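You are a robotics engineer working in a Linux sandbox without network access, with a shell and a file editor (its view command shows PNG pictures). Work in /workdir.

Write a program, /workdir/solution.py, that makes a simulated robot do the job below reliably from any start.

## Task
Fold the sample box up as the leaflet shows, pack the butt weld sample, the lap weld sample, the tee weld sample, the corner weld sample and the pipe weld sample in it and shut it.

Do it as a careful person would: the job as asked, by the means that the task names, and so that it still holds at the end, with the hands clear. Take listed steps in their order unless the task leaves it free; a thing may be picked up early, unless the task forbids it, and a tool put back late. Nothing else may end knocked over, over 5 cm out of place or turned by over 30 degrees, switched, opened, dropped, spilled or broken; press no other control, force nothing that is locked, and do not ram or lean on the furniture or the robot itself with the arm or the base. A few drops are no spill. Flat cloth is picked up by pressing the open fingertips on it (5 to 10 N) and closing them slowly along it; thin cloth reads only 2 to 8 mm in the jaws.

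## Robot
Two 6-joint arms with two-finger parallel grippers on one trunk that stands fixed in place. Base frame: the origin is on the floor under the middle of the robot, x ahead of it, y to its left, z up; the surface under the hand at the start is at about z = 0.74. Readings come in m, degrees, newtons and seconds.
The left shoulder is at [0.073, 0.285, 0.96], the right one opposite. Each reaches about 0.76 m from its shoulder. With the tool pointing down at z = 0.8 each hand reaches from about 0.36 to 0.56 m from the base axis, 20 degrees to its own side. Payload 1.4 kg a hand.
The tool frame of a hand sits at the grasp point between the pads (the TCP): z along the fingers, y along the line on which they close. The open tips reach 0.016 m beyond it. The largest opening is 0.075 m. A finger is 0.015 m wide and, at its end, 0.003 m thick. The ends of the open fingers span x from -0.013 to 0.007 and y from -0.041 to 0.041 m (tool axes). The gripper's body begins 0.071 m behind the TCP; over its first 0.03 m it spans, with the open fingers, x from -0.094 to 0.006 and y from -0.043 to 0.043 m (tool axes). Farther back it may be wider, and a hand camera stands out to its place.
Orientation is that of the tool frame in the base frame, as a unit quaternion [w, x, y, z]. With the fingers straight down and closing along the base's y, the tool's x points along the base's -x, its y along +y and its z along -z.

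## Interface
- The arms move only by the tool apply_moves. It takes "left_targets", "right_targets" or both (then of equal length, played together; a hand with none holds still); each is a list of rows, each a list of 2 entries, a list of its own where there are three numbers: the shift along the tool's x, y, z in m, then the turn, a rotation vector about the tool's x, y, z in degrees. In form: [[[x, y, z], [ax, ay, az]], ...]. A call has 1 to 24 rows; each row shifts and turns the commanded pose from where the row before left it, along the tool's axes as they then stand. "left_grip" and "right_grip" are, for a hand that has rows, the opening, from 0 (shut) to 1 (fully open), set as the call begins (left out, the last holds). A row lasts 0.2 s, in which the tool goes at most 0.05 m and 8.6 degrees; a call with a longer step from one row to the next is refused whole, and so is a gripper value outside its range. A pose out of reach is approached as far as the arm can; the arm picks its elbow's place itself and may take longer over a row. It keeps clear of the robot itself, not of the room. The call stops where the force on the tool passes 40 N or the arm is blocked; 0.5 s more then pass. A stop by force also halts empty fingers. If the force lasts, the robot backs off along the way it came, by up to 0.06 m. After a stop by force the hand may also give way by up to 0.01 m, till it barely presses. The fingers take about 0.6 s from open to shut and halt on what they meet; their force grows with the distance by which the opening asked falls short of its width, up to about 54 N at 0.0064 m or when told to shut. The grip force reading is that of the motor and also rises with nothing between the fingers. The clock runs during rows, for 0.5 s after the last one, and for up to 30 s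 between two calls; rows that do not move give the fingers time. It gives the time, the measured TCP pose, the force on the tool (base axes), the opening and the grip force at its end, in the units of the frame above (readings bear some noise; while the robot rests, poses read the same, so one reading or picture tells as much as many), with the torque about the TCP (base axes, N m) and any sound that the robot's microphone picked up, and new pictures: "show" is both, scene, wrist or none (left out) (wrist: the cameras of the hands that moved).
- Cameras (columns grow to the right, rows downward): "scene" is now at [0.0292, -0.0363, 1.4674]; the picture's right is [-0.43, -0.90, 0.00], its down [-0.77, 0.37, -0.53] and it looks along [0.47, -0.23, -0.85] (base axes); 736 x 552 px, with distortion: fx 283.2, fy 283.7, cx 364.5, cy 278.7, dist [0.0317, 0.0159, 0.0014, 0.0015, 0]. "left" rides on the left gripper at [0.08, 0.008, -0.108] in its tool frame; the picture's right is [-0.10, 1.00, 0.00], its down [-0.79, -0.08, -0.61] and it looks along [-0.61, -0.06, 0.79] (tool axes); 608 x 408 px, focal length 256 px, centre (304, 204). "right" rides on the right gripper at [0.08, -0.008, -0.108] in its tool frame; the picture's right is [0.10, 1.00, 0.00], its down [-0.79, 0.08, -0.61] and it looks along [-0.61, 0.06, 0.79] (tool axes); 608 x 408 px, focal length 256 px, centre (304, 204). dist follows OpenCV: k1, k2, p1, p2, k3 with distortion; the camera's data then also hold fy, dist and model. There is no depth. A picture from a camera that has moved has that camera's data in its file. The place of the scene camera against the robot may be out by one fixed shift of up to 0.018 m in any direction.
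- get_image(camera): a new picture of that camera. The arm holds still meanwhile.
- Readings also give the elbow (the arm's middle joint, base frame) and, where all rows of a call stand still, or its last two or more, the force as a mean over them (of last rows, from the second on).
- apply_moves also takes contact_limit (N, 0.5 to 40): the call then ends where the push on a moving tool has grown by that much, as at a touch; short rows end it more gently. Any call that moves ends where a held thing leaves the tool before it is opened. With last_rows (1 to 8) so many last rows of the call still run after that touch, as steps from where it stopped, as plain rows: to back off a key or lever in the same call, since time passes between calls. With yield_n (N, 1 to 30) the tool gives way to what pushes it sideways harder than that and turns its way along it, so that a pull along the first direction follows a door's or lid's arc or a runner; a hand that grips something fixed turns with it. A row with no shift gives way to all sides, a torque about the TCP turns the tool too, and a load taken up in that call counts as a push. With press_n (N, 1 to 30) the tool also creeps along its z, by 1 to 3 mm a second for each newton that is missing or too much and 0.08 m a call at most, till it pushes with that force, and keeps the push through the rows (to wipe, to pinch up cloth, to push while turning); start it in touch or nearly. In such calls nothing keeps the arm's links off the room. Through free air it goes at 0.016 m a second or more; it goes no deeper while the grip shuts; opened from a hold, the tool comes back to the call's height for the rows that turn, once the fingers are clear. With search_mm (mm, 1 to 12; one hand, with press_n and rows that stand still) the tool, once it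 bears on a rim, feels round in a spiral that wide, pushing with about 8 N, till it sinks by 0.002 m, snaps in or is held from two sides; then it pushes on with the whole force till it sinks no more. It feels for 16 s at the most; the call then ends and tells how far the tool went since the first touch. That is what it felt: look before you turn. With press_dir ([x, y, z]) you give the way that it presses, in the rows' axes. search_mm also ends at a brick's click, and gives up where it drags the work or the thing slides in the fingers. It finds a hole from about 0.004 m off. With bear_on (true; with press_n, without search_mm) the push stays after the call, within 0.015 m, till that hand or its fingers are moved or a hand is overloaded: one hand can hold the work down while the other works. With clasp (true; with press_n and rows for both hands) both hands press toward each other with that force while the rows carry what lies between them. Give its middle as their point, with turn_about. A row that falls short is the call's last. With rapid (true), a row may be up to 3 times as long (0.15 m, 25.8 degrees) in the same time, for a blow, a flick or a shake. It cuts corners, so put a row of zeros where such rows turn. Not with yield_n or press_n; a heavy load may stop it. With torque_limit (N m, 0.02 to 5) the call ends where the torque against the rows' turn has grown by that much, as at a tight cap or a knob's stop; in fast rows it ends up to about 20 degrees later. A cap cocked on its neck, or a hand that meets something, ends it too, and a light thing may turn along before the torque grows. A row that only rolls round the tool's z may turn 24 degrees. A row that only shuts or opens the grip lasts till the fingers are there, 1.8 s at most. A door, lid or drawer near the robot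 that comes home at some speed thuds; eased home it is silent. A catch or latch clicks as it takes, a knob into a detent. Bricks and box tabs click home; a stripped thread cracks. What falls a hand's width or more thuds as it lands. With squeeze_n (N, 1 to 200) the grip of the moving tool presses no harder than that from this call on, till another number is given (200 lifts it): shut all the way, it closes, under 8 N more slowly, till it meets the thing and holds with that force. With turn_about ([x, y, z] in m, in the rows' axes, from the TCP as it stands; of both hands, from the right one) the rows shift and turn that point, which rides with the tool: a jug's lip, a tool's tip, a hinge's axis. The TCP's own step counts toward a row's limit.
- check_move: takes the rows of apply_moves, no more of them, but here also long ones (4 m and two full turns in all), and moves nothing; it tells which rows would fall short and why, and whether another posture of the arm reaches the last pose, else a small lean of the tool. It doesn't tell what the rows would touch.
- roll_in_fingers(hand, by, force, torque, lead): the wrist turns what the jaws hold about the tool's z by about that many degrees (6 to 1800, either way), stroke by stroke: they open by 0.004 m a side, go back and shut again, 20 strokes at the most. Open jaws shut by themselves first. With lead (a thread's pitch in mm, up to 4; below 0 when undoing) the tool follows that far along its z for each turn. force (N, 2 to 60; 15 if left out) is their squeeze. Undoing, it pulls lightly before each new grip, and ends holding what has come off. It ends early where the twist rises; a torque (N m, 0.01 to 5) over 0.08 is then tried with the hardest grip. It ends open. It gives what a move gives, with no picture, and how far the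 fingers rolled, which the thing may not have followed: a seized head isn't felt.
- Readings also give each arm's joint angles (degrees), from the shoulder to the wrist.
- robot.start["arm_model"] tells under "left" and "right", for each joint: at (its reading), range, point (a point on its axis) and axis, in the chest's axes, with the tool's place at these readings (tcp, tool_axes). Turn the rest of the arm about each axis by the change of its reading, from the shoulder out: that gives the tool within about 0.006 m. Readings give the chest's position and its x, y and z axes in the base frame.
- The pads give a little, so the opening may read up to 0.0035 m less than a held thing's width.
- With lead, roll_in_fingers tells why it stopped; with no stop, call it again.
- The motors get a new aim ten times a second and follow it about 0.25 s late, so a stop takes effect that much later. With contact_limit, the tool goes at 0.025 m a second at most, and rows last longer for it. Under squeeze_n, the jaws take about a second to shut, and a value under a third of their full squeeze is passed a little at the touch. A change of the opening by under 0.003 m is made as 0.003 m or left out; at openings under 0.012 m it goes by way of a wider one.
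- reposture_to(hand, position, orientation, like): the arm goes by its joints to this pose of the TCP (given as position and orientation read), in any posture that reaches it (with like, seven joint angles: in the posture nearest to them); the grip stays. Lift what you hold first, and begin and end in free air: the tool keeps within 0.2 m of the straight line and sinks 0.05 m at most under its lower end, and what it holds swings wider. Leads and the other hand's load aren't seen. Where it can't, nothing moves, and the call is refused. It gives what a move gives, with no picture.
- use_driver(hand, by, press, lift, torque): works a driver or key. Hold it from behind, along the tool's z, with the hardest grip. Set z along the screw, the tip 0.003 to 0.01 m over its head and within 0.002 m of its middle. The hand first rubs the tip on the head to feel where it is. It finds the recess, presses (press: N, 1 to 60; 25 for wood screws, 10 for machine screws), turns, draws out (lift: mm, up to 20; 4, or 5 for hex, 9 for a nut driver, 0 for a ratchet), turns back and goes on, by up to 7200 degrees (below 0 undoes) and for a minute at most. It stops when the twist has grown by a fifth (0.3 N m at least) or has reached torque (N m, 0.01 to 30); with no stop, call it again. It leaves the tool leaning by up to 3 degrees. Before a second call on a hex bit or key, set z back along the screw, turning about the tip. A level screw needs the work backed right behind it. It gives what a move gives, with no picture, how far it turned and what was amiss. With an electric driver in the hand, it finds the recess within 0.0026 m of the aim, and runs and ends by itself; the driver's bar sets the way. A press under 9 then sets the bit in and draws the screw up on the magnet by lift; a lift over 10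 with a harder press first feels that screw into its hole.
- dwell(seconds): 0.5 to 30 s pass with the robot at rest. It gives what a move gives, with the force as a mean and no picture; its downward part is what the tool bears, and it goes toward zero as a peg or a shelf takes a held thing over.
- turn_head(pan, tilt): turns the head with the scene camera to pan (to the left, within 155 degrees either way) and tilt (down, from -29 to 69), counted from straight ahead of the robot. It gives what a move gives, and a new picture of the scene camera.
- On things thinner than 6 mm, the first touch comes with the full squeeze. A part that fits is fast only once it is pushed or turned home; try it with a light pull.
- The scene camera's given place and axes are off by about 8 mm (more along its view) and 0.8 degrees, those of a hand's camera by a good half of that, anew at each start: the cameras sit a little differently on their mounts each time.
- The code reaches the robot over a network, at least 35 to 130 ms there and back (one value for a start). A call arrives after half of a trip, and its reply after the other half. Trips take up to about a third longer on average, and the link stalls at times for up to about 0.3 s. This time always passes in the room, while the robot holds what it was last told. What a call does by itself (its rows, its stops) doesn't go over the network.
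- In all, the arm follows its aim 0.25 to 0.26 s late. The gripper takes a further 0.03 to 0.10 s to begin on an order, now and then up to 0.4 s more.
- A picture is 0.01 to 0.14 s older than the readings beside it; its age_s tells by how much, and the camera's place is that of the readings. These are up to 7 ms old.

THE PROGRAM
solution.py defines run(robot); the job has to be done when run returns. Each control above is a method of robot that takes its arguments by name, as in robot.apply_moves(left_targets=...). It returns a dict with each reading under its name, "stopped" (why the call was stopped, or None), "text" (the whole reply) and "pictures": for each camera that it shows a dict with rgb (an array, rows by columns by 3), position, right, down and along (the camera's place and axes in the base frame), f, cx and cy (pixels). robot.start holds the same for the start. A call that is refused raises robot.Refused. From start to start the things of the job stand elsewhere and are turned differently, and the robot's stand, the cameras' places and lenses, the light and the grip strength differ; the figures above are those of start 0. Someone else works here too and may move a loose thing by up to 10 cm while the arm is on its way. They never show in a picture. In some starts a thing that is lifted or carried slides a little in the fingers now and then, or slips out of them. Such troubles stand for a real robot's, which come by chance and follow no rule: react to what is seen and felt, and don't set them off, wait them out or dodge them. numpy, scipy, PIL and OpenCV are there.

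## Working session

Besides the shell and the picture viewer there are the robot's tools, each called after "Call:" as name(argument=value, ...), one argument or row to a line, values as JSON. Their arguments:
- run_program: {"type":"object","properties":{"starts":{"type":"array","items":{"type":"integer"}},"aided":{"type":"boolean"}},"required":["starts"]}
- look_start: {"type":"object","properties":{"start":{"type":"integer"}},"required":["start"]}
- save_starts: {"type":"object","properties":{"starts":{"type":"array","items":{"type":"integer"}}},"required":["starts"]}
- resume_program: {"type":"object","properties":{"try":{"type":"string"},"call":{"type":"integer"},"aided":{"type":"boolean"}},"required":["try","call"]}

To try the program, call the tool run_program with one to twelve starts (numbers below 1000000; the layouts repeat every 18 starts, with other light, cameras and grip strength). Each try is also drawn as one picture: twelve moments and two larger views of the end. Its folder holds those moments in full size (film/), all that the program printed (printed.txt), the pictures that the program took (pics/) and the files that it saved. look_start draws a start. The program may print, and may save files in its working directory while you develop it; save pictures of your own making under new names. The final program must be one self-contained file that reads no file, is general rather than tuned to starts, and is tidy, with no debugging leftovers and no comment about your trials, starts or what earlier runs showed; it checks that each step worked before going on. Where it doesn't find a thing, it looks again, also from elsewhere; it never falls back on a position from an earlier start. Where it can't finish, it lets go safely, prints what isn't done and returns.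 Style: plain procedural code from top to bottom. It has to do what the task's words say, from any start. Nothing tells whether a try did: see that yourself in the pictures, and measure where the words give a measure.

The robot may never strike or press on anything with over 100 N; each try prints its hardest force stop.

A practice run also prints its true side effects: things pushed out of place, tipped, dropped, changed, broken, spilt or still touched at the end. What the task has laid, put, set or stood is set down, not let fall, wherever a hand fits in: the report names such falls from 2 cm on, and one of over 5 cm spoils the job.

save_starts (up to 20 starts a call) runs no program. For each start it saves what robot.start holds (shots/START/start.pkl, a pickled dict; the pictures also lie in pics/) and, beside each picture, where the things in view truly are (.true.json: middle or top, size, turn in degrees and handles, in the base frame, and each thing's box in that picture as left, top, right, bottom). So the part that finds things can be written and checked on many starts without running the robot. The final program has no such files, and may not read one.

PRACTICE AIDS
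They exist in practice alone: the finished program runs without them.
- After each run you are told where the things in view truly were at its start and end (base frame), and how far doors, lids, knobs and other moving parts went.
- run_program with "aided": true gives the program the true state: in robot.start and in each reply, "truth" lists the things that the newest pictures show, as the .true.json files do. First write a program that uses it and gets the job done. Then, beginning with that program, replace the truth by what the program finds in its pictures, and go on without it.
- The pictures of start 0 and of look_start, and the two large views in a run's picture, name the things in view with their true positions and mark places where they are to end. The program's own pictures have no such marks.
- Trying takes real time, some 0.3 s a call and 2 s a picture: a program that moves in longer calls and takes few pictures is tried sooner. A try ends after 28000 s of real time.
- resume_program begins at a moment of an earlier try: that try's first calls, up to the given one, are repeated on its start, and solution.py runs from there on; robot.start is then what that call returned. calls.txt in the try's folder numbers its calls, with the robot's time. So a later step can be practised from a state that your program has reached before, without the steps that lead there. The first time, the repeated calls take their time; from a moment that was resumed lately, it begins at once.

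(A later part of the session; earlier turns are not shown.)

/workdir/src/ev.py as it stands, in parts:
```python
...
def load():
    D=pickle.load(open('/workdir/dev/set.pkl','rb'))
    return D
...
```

View /workdir/v/ends.png

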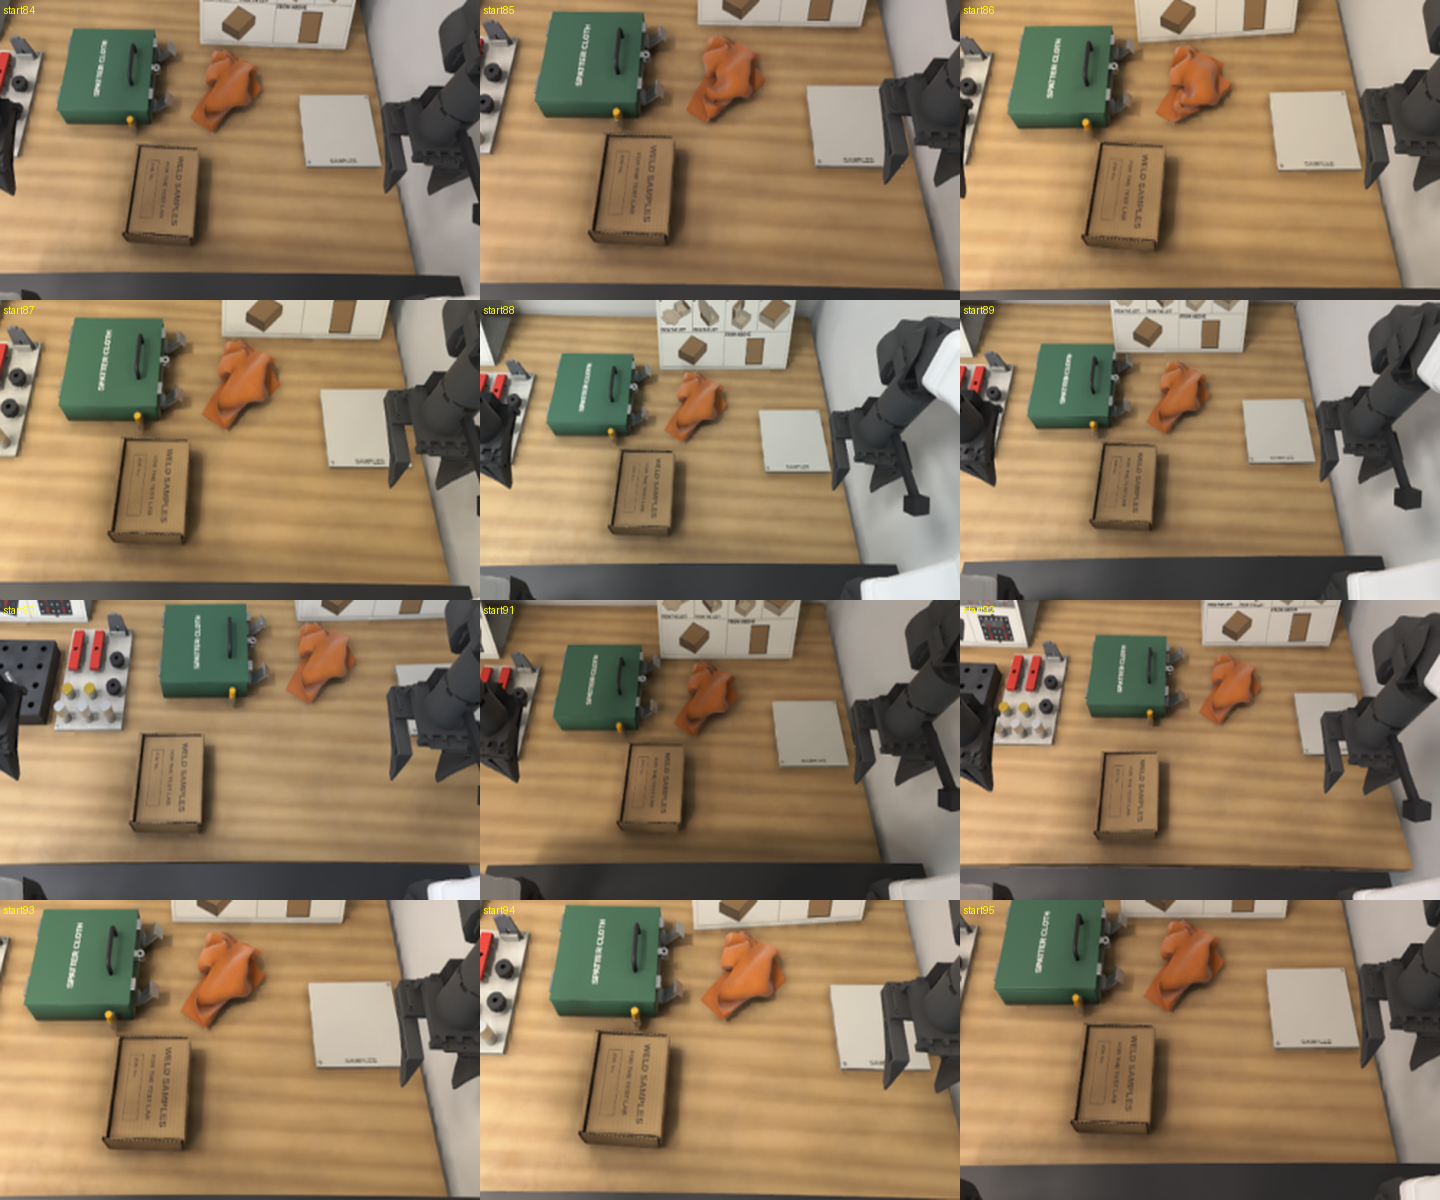

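```bash
cd /workdir; cat > dev/inside.py <<'EOF'
import sys, glob, json
import numpy as np
from PIL import Image, ImageDraw
rs=sorted(glob.glob('/workdir/runs/%s_start*'%sys.argv[1]), key=lambda r:int(r.split('start')[-1]))
W=Image.new('RGB',(3*480,4*320))
for i,r in enumerate(rs):
    fs=sorted(glob.glob(r+'/pics/*_right.png'))
    best=None
    for f in fs[::-1]:
        j=json.load(open(f[:-4]+'.json'))
        p=np.array(j['position']); a=np.array(j['along'])
        if a[1]>0.6 and p[1]>-0.15: best=f; break
    best=best or fs[-3]
    im=Image.open(best).convert('RGB').crop((124,30,484,270)).resize((480,320),Image.LANCZOS)
    im=im.point(lambda v:int(255*(v/255)**0.65))
    ImageDraw.Draw(im).text((4,4),r.split('_')[-1]+' '+best.split('/')[-1]+' of '+fs[-1].split('/')[-1],fill=(255,255,0))
    W.paste(im,(480*(i%3),320*(i//3)))
W.save('/workdir/v/a.png')
EOF
python3 dev/inside.py 072; cp v/a.png v/in72.png; python3 dev/inside.py 071; cp v/a.png v/in71.png
```

```text
(no output)
```

View /workdir/v/in72.png

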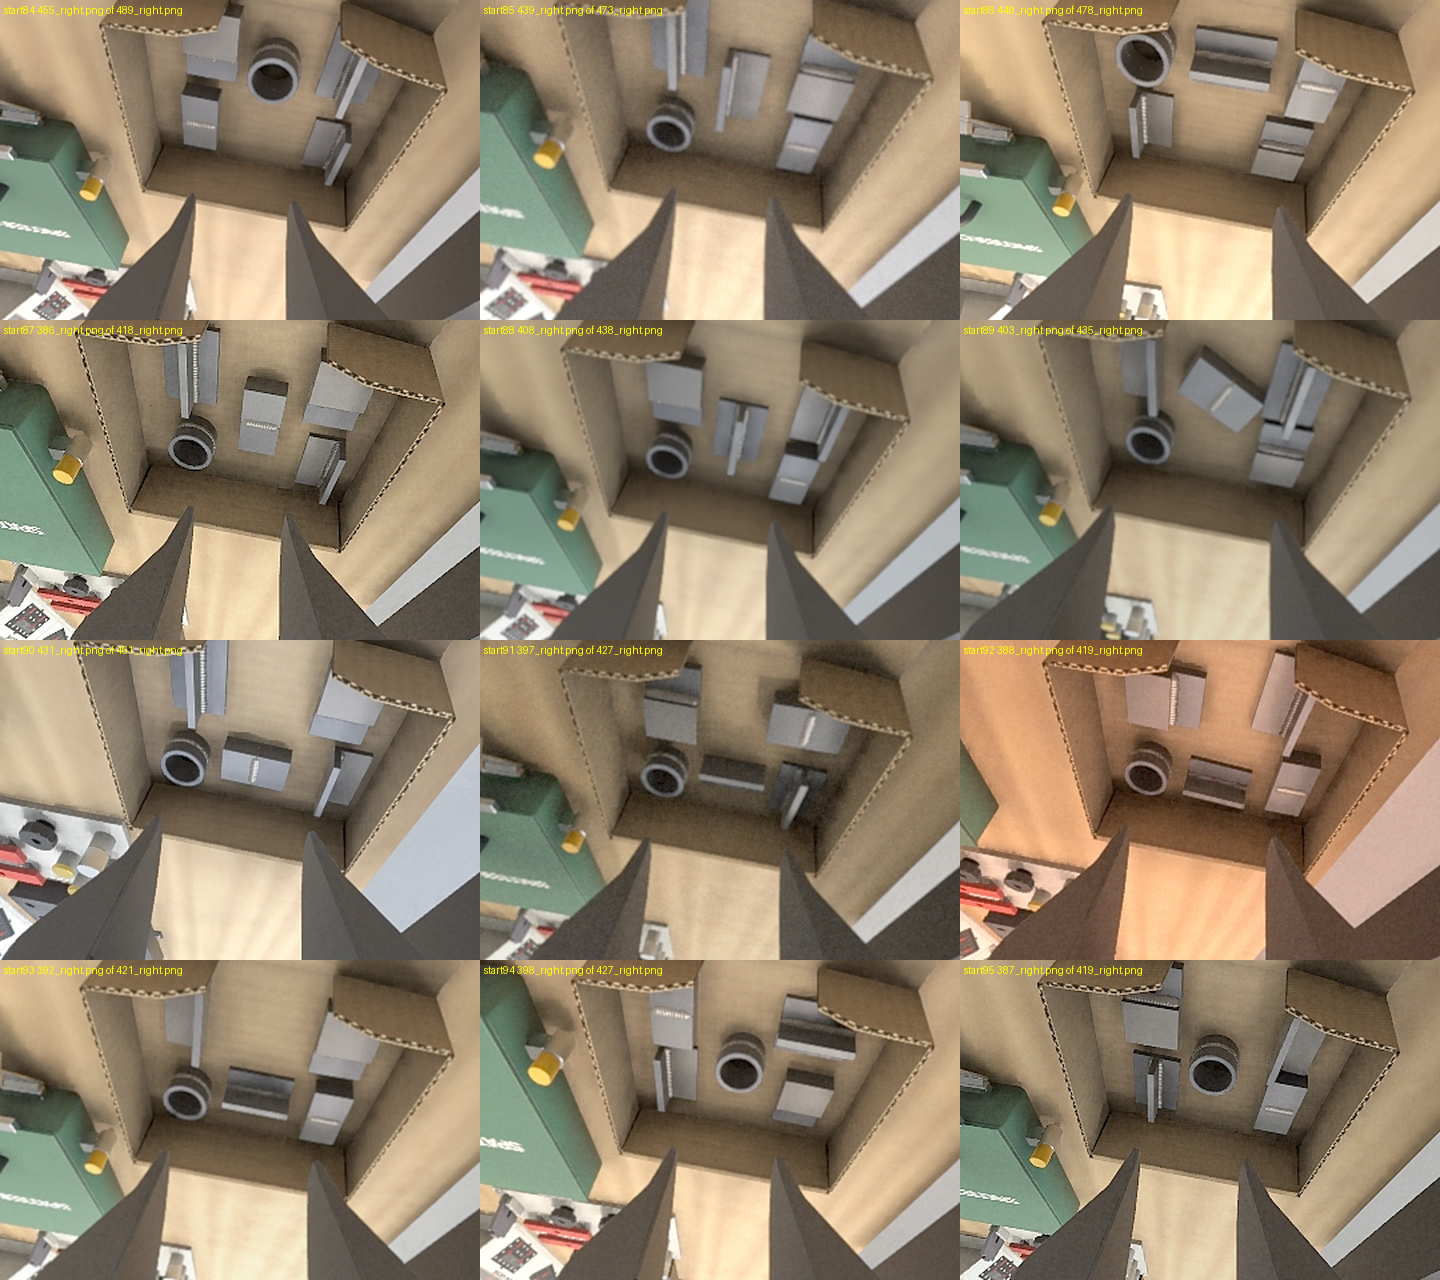

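View /workdir/v/in71.png

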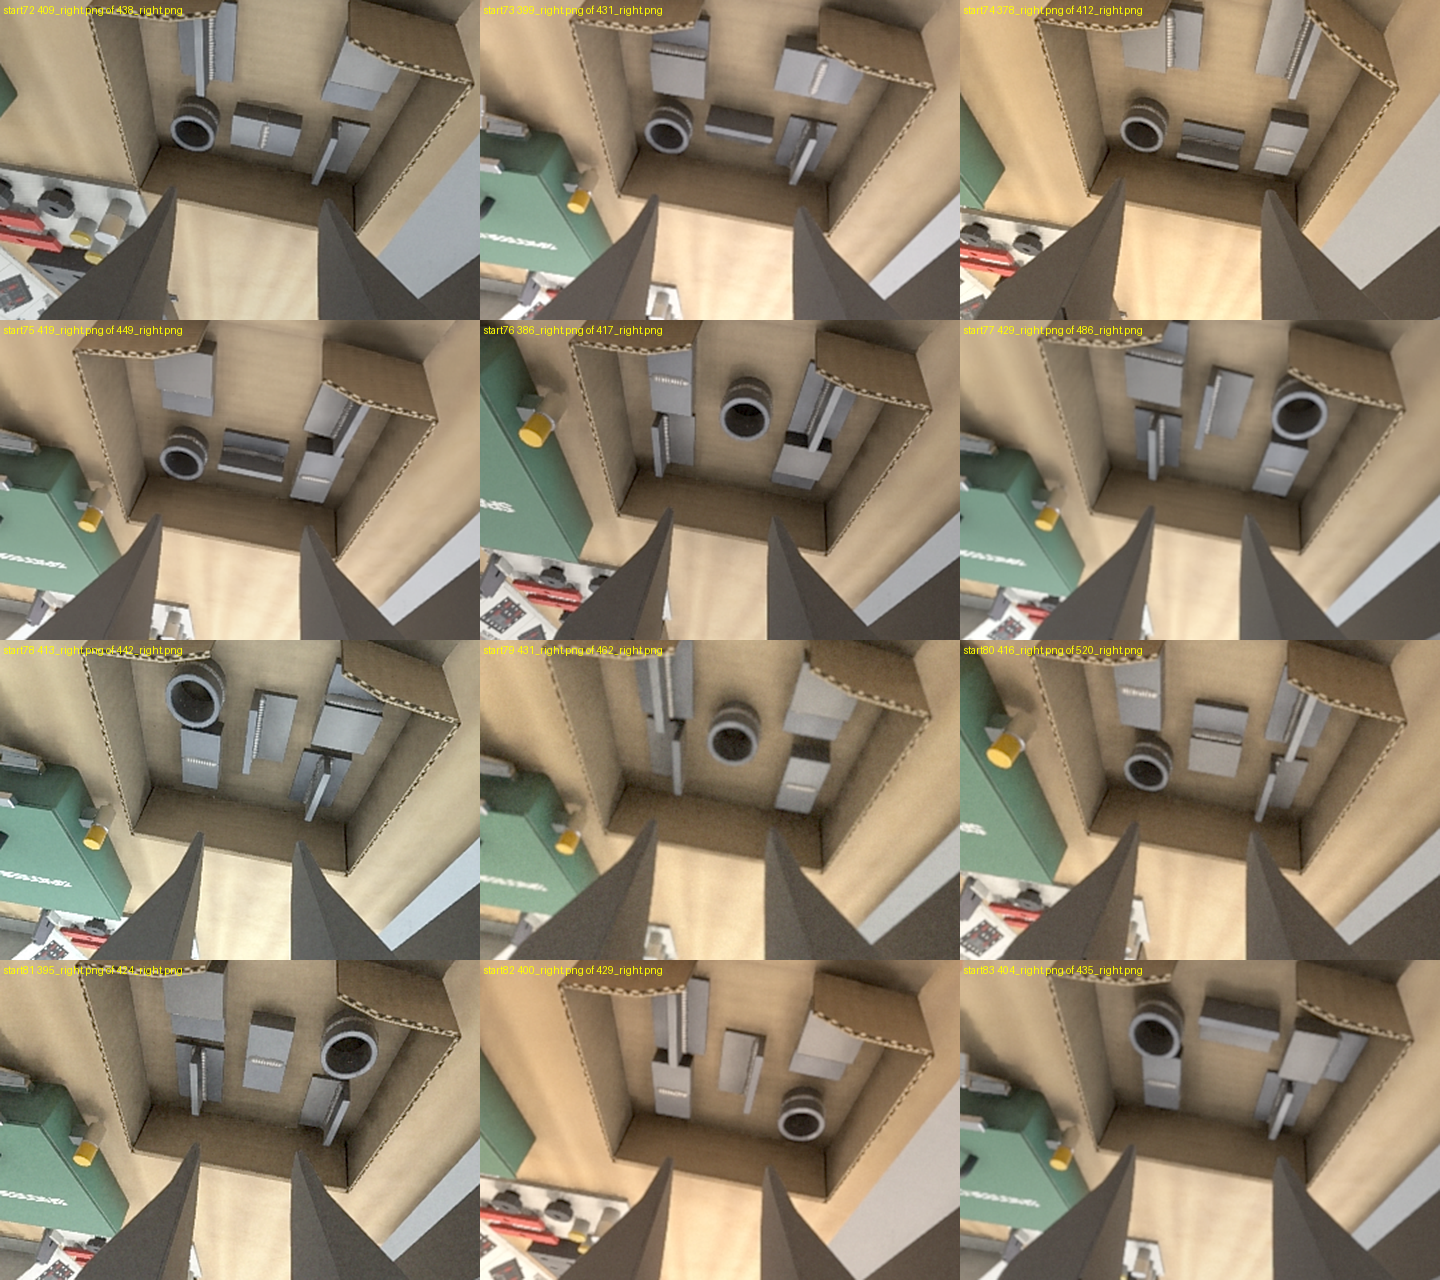

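```bash
cd /workdir; md5sum solution.py runs/071_start72/solution.py runs/072_start95/solution.py; grep -n "open(\|pickle\|truth\|np.load\|imread\|imwrite\|^import\|^from\|TODO\|debug\|start [0-9]" solution.py; python3 -m pyflakes solution.py 2>&1 | head; sed -n 1,60p solution.py; grep -n "#" solution.py | grep -v "# ----" | cut -c1-200
```

```text
b9de67c4fffe82015d9b8f9358a7e789  solution.py
b9de67c4fffe82015d9b8f9358a7e789  runs/071_start72/solution.py
b9de67c4fffe82015d9b8f9358a7e789  runs/072_start95/solution.py
6:import re
7:from contextlib import suppress
9:import cv2
10:import numpy as np
11:from scipy.ndimage import gaussian_filter1d, map_coordinates, maximum_filter1d
12:from scipy.optimize import least_squares
13:from scipy.spatial.distance import cdist
14:from scipy.spatial.transform import Rotation as Rot
python3.13: No module named pyflakes
"""Fold the sample box, pack the five weld samples in it and shut it.

The flat blank first serves as a gauge for the arms and the cameras. From then on a model of the box is fitted to
the hand cameras' pictures after each step, and a step that has not worked is done again.
"""
import re
from contextlib import suppress

import cv2
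import numpy as np
from scipy.ndimage import gaussian_filter1d, map_coordinates, maximum_filter1d
from scipy.optimize import least_squares
from scipy.spatial.distance import cdist
from scipy.spatial.transform import Rotation as Rot

HANDS = ("left", "right")
S = {}  # all that is known so far; see begin()
MISHAPS = (RuntimeError, ValueError, IndexError, cv2.error)
UP = np.array([0.0, 0.0, 1.0])
TABLE = 0.74  # height of the top (m)
CARD = 0.0026  # thickness of the card (m)


# ---- Geometry, cameras and the arms' model ----

def unit(v):
    v = np.asarray(v, float)
    return v / np.linalg.norm(v)


def rot(axis, deg):
    return cv2.Rodrigues(unit(axis) * np.radians(deg))[0]


def sd(deg):
    return np.sin(np.radians(deg))


def cd(deg):
    return np.cos(np.radians(deg))


def axes(z, x):
    """A rotation with this z axis, and its x axis as near to x as can be."""
    z = unit(z)
    x = unit(np.asarray(x, float) - z * np.dot(x, z))
    return np.column_stack([x, np.cross(z, x), z])


def solve(residuals, x, spread, tolerance):
    """Least squares from x, with a pull toward zero by this spread. Gives the best x and the spread that is left."""
    fit = least_squares(lambda y: np.r_[residuals(x + y * spread), x / spread + y], np.zeros(len(x)), ftol=tolerance)
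    return x + fit.x * spread, spread * np.sqrt(np.diag(np.linalg.inv(fit.jac.T @ fit.jac)))


def read_pose(r, hand):
    w, x, y, z = r[hand + "_orientation"]
    return np.array(r[hand + "_position"], float), Rot.from_quat([x, y, z, w]).as_matrix()


17:S = {}  # all that is known so far; see begin()
20:TABLE = 0.74  # height of the top (m)
21:CARD = 0.0026  # thickness of the card (m)
82:# The joints' lower and upper ends (deg).
127:# An arm's errors: joint offsets (deg), sag (deg per N m), shift (m), camera shift (m), camera turn (deg).
176:STIFFNESS = np.array([1.4, 1.4, 1.4, 0.19, 0.19, 0.19])  # N m per degree
177:STICTION = np.array([0.38, 1.08, 0.8, 0.6, 0.6, 0.58])  # degrees by which a joint trails its command
184:    S.update(errors=dict.fromkeys(HANDS, ARM_USUAL), scene_fix=(np.eye(3), np.zeros(3)))  # the calibration
185:    S.update(cmd={}, aim={}, lead={}, balance={}, opening=dict.fromkeys(HANDS, 0.075))  # each hand's command
186:    S.update(angles={}, clicks=0, wood=False, plate=False)  # the box's creases and tabs, and maps of the table
187:    S.update(samples=[], packed=[], strays=[], misses=[], hold=None)  # the samples
255:    q += max(0, RANGE[0, 2] + 4 - q[2]) * np.array([0, -0.5, 1, -0.5, 0, 0])  # too far off: fall short, but not lower
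306:            if idle:  # a stop takes the push off both hands
349:# The blank's panels in mm: parent, a point on the crease, the way out from it, and the outline.
350:# u runs away from the robot, v from the lid to the front wall; the base's middle is the origin.
413:# The cut edges of each panel on the flat blank (mm), with the card to their left.
426:# How a mark looks: an open cut edge, a sharp fold, a slot, a cut edge seen from behind, a flat crease.
623:# A grid on the table: a cell's size, the first cell's place and the number of cells.
660:# Poses from which each hand views the flat blank: the tip (mm from the blank's middle), the fingers' lean and the camera's side.
775:# Each sample as upright parts from the bottom up (x along its length), and the turn after which it looks the same.
782:PLATE = 0.01  # thickness of the light plate on which a sample may lie (m)
1000:    sample["foot"] = seen["foot"] + (0.006 + 0.1 * stretch) * rot(UP, heading)[:, 0]  # a stretched arm sees things too near
1109:# Poses from which a hand's camera overlooks the box: the tip (m) in the box's frame, the fingers' way and the camera's side.
1133:    enough = 0.24 if angles.get("lid", 0) > 80 else 0.3  # a shut box shows little but faint folds
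1270:# Where the box is to stand (x, y, yaw) so that the arms reach well.
1275:# How far each ear is bent so that it springs back to about upright.
1279:SET_TIME = 4  # seconds for which a crease is held
1339:    dip = -2 - flat * 1.5 * (S["attempt"] // 2 % 3)  # the outer finger goes lower where it has missed the edge
1422:    spot = (126, -117) if name == "far back ear" else (121 * m, 114 * n)  # any deeper, the inner finger would meet the side
1506:# The inner wall's way over the ears: its bend, the finger's place on it (mm), the hand's tilt and its push (N).
1730:    with suppress(RuntimeError):  # a side that leans out lifts its ear into the inner wall's way
1922:TUCK = [0.2, -sd(38), -cd(38)], [-1, 0, 0]  # the left hand's z and x axes at the front wall
1923:SPAN = 0.072  # the right hand's opening over the lid's corner (m)
1924:# The lid's way up and over: the back wall's and the lid's bend, the finger's place on the lid (mm), the hand's pitch and its push (N).
1927:# The flap's way in: the left fingertips' place (v, z in mm), the lid's bend, and the push on the lid (N).
```

```bash
cd /workdir; python3 -c "
from PIL import Image, ImageDraw
import glob, json
r='runs/072_start94'
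fs=sorted(glob.glob(r+'/pics/*_right.png'))
sel=[]
for f in fs:
    j=json.load(open(f[:-4]+'.json'))
    if j['position'][1]<-0.2 and int(f.split('/')[-1][:3])>30: sel.append(f)
print([s.split('/')[-1][:3] for s in sel])
sel=sel[:2]+sel[-18:]
W=Image.new('RGB',(4*360,5*242))
for i,f in enumerate(sel):
    im=Image.open(f).convert('RGB').resize((360,242),Image.LANCZOS)
    ImageDraw.Draw(im).text((4,4),f.split('/')[-1],fill=(255,255,0))
    W.paste(im,(360*(i%4),242*(i//4)))
W.save('v/a.png')
"; grep -n "" runs/072_start94/printed.txt
```

```text
['036', '047', '048', '049', '050', '313', '326', '339', '353', '368', '369', '370', '371', '372', '381', '382', '383', '384', '385']
1:pack a sample: it is not where it was seen
2:The box is folded, packed and shut.
```

View /workdir/v/a.png

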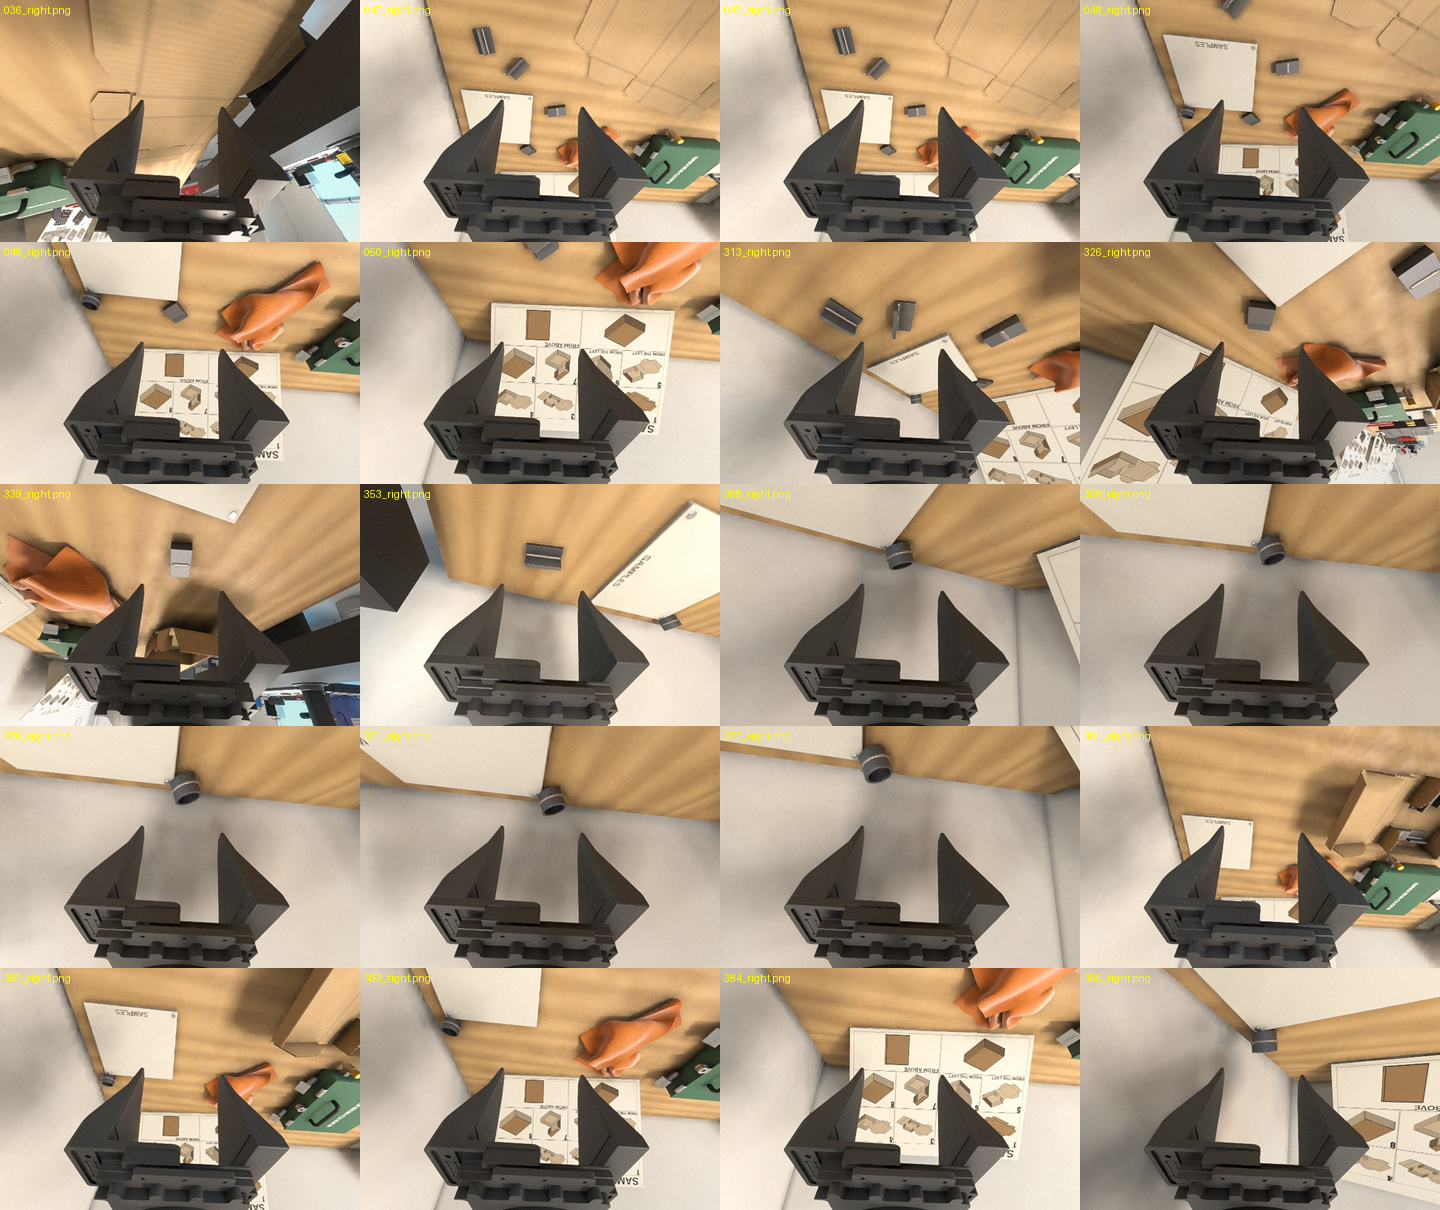

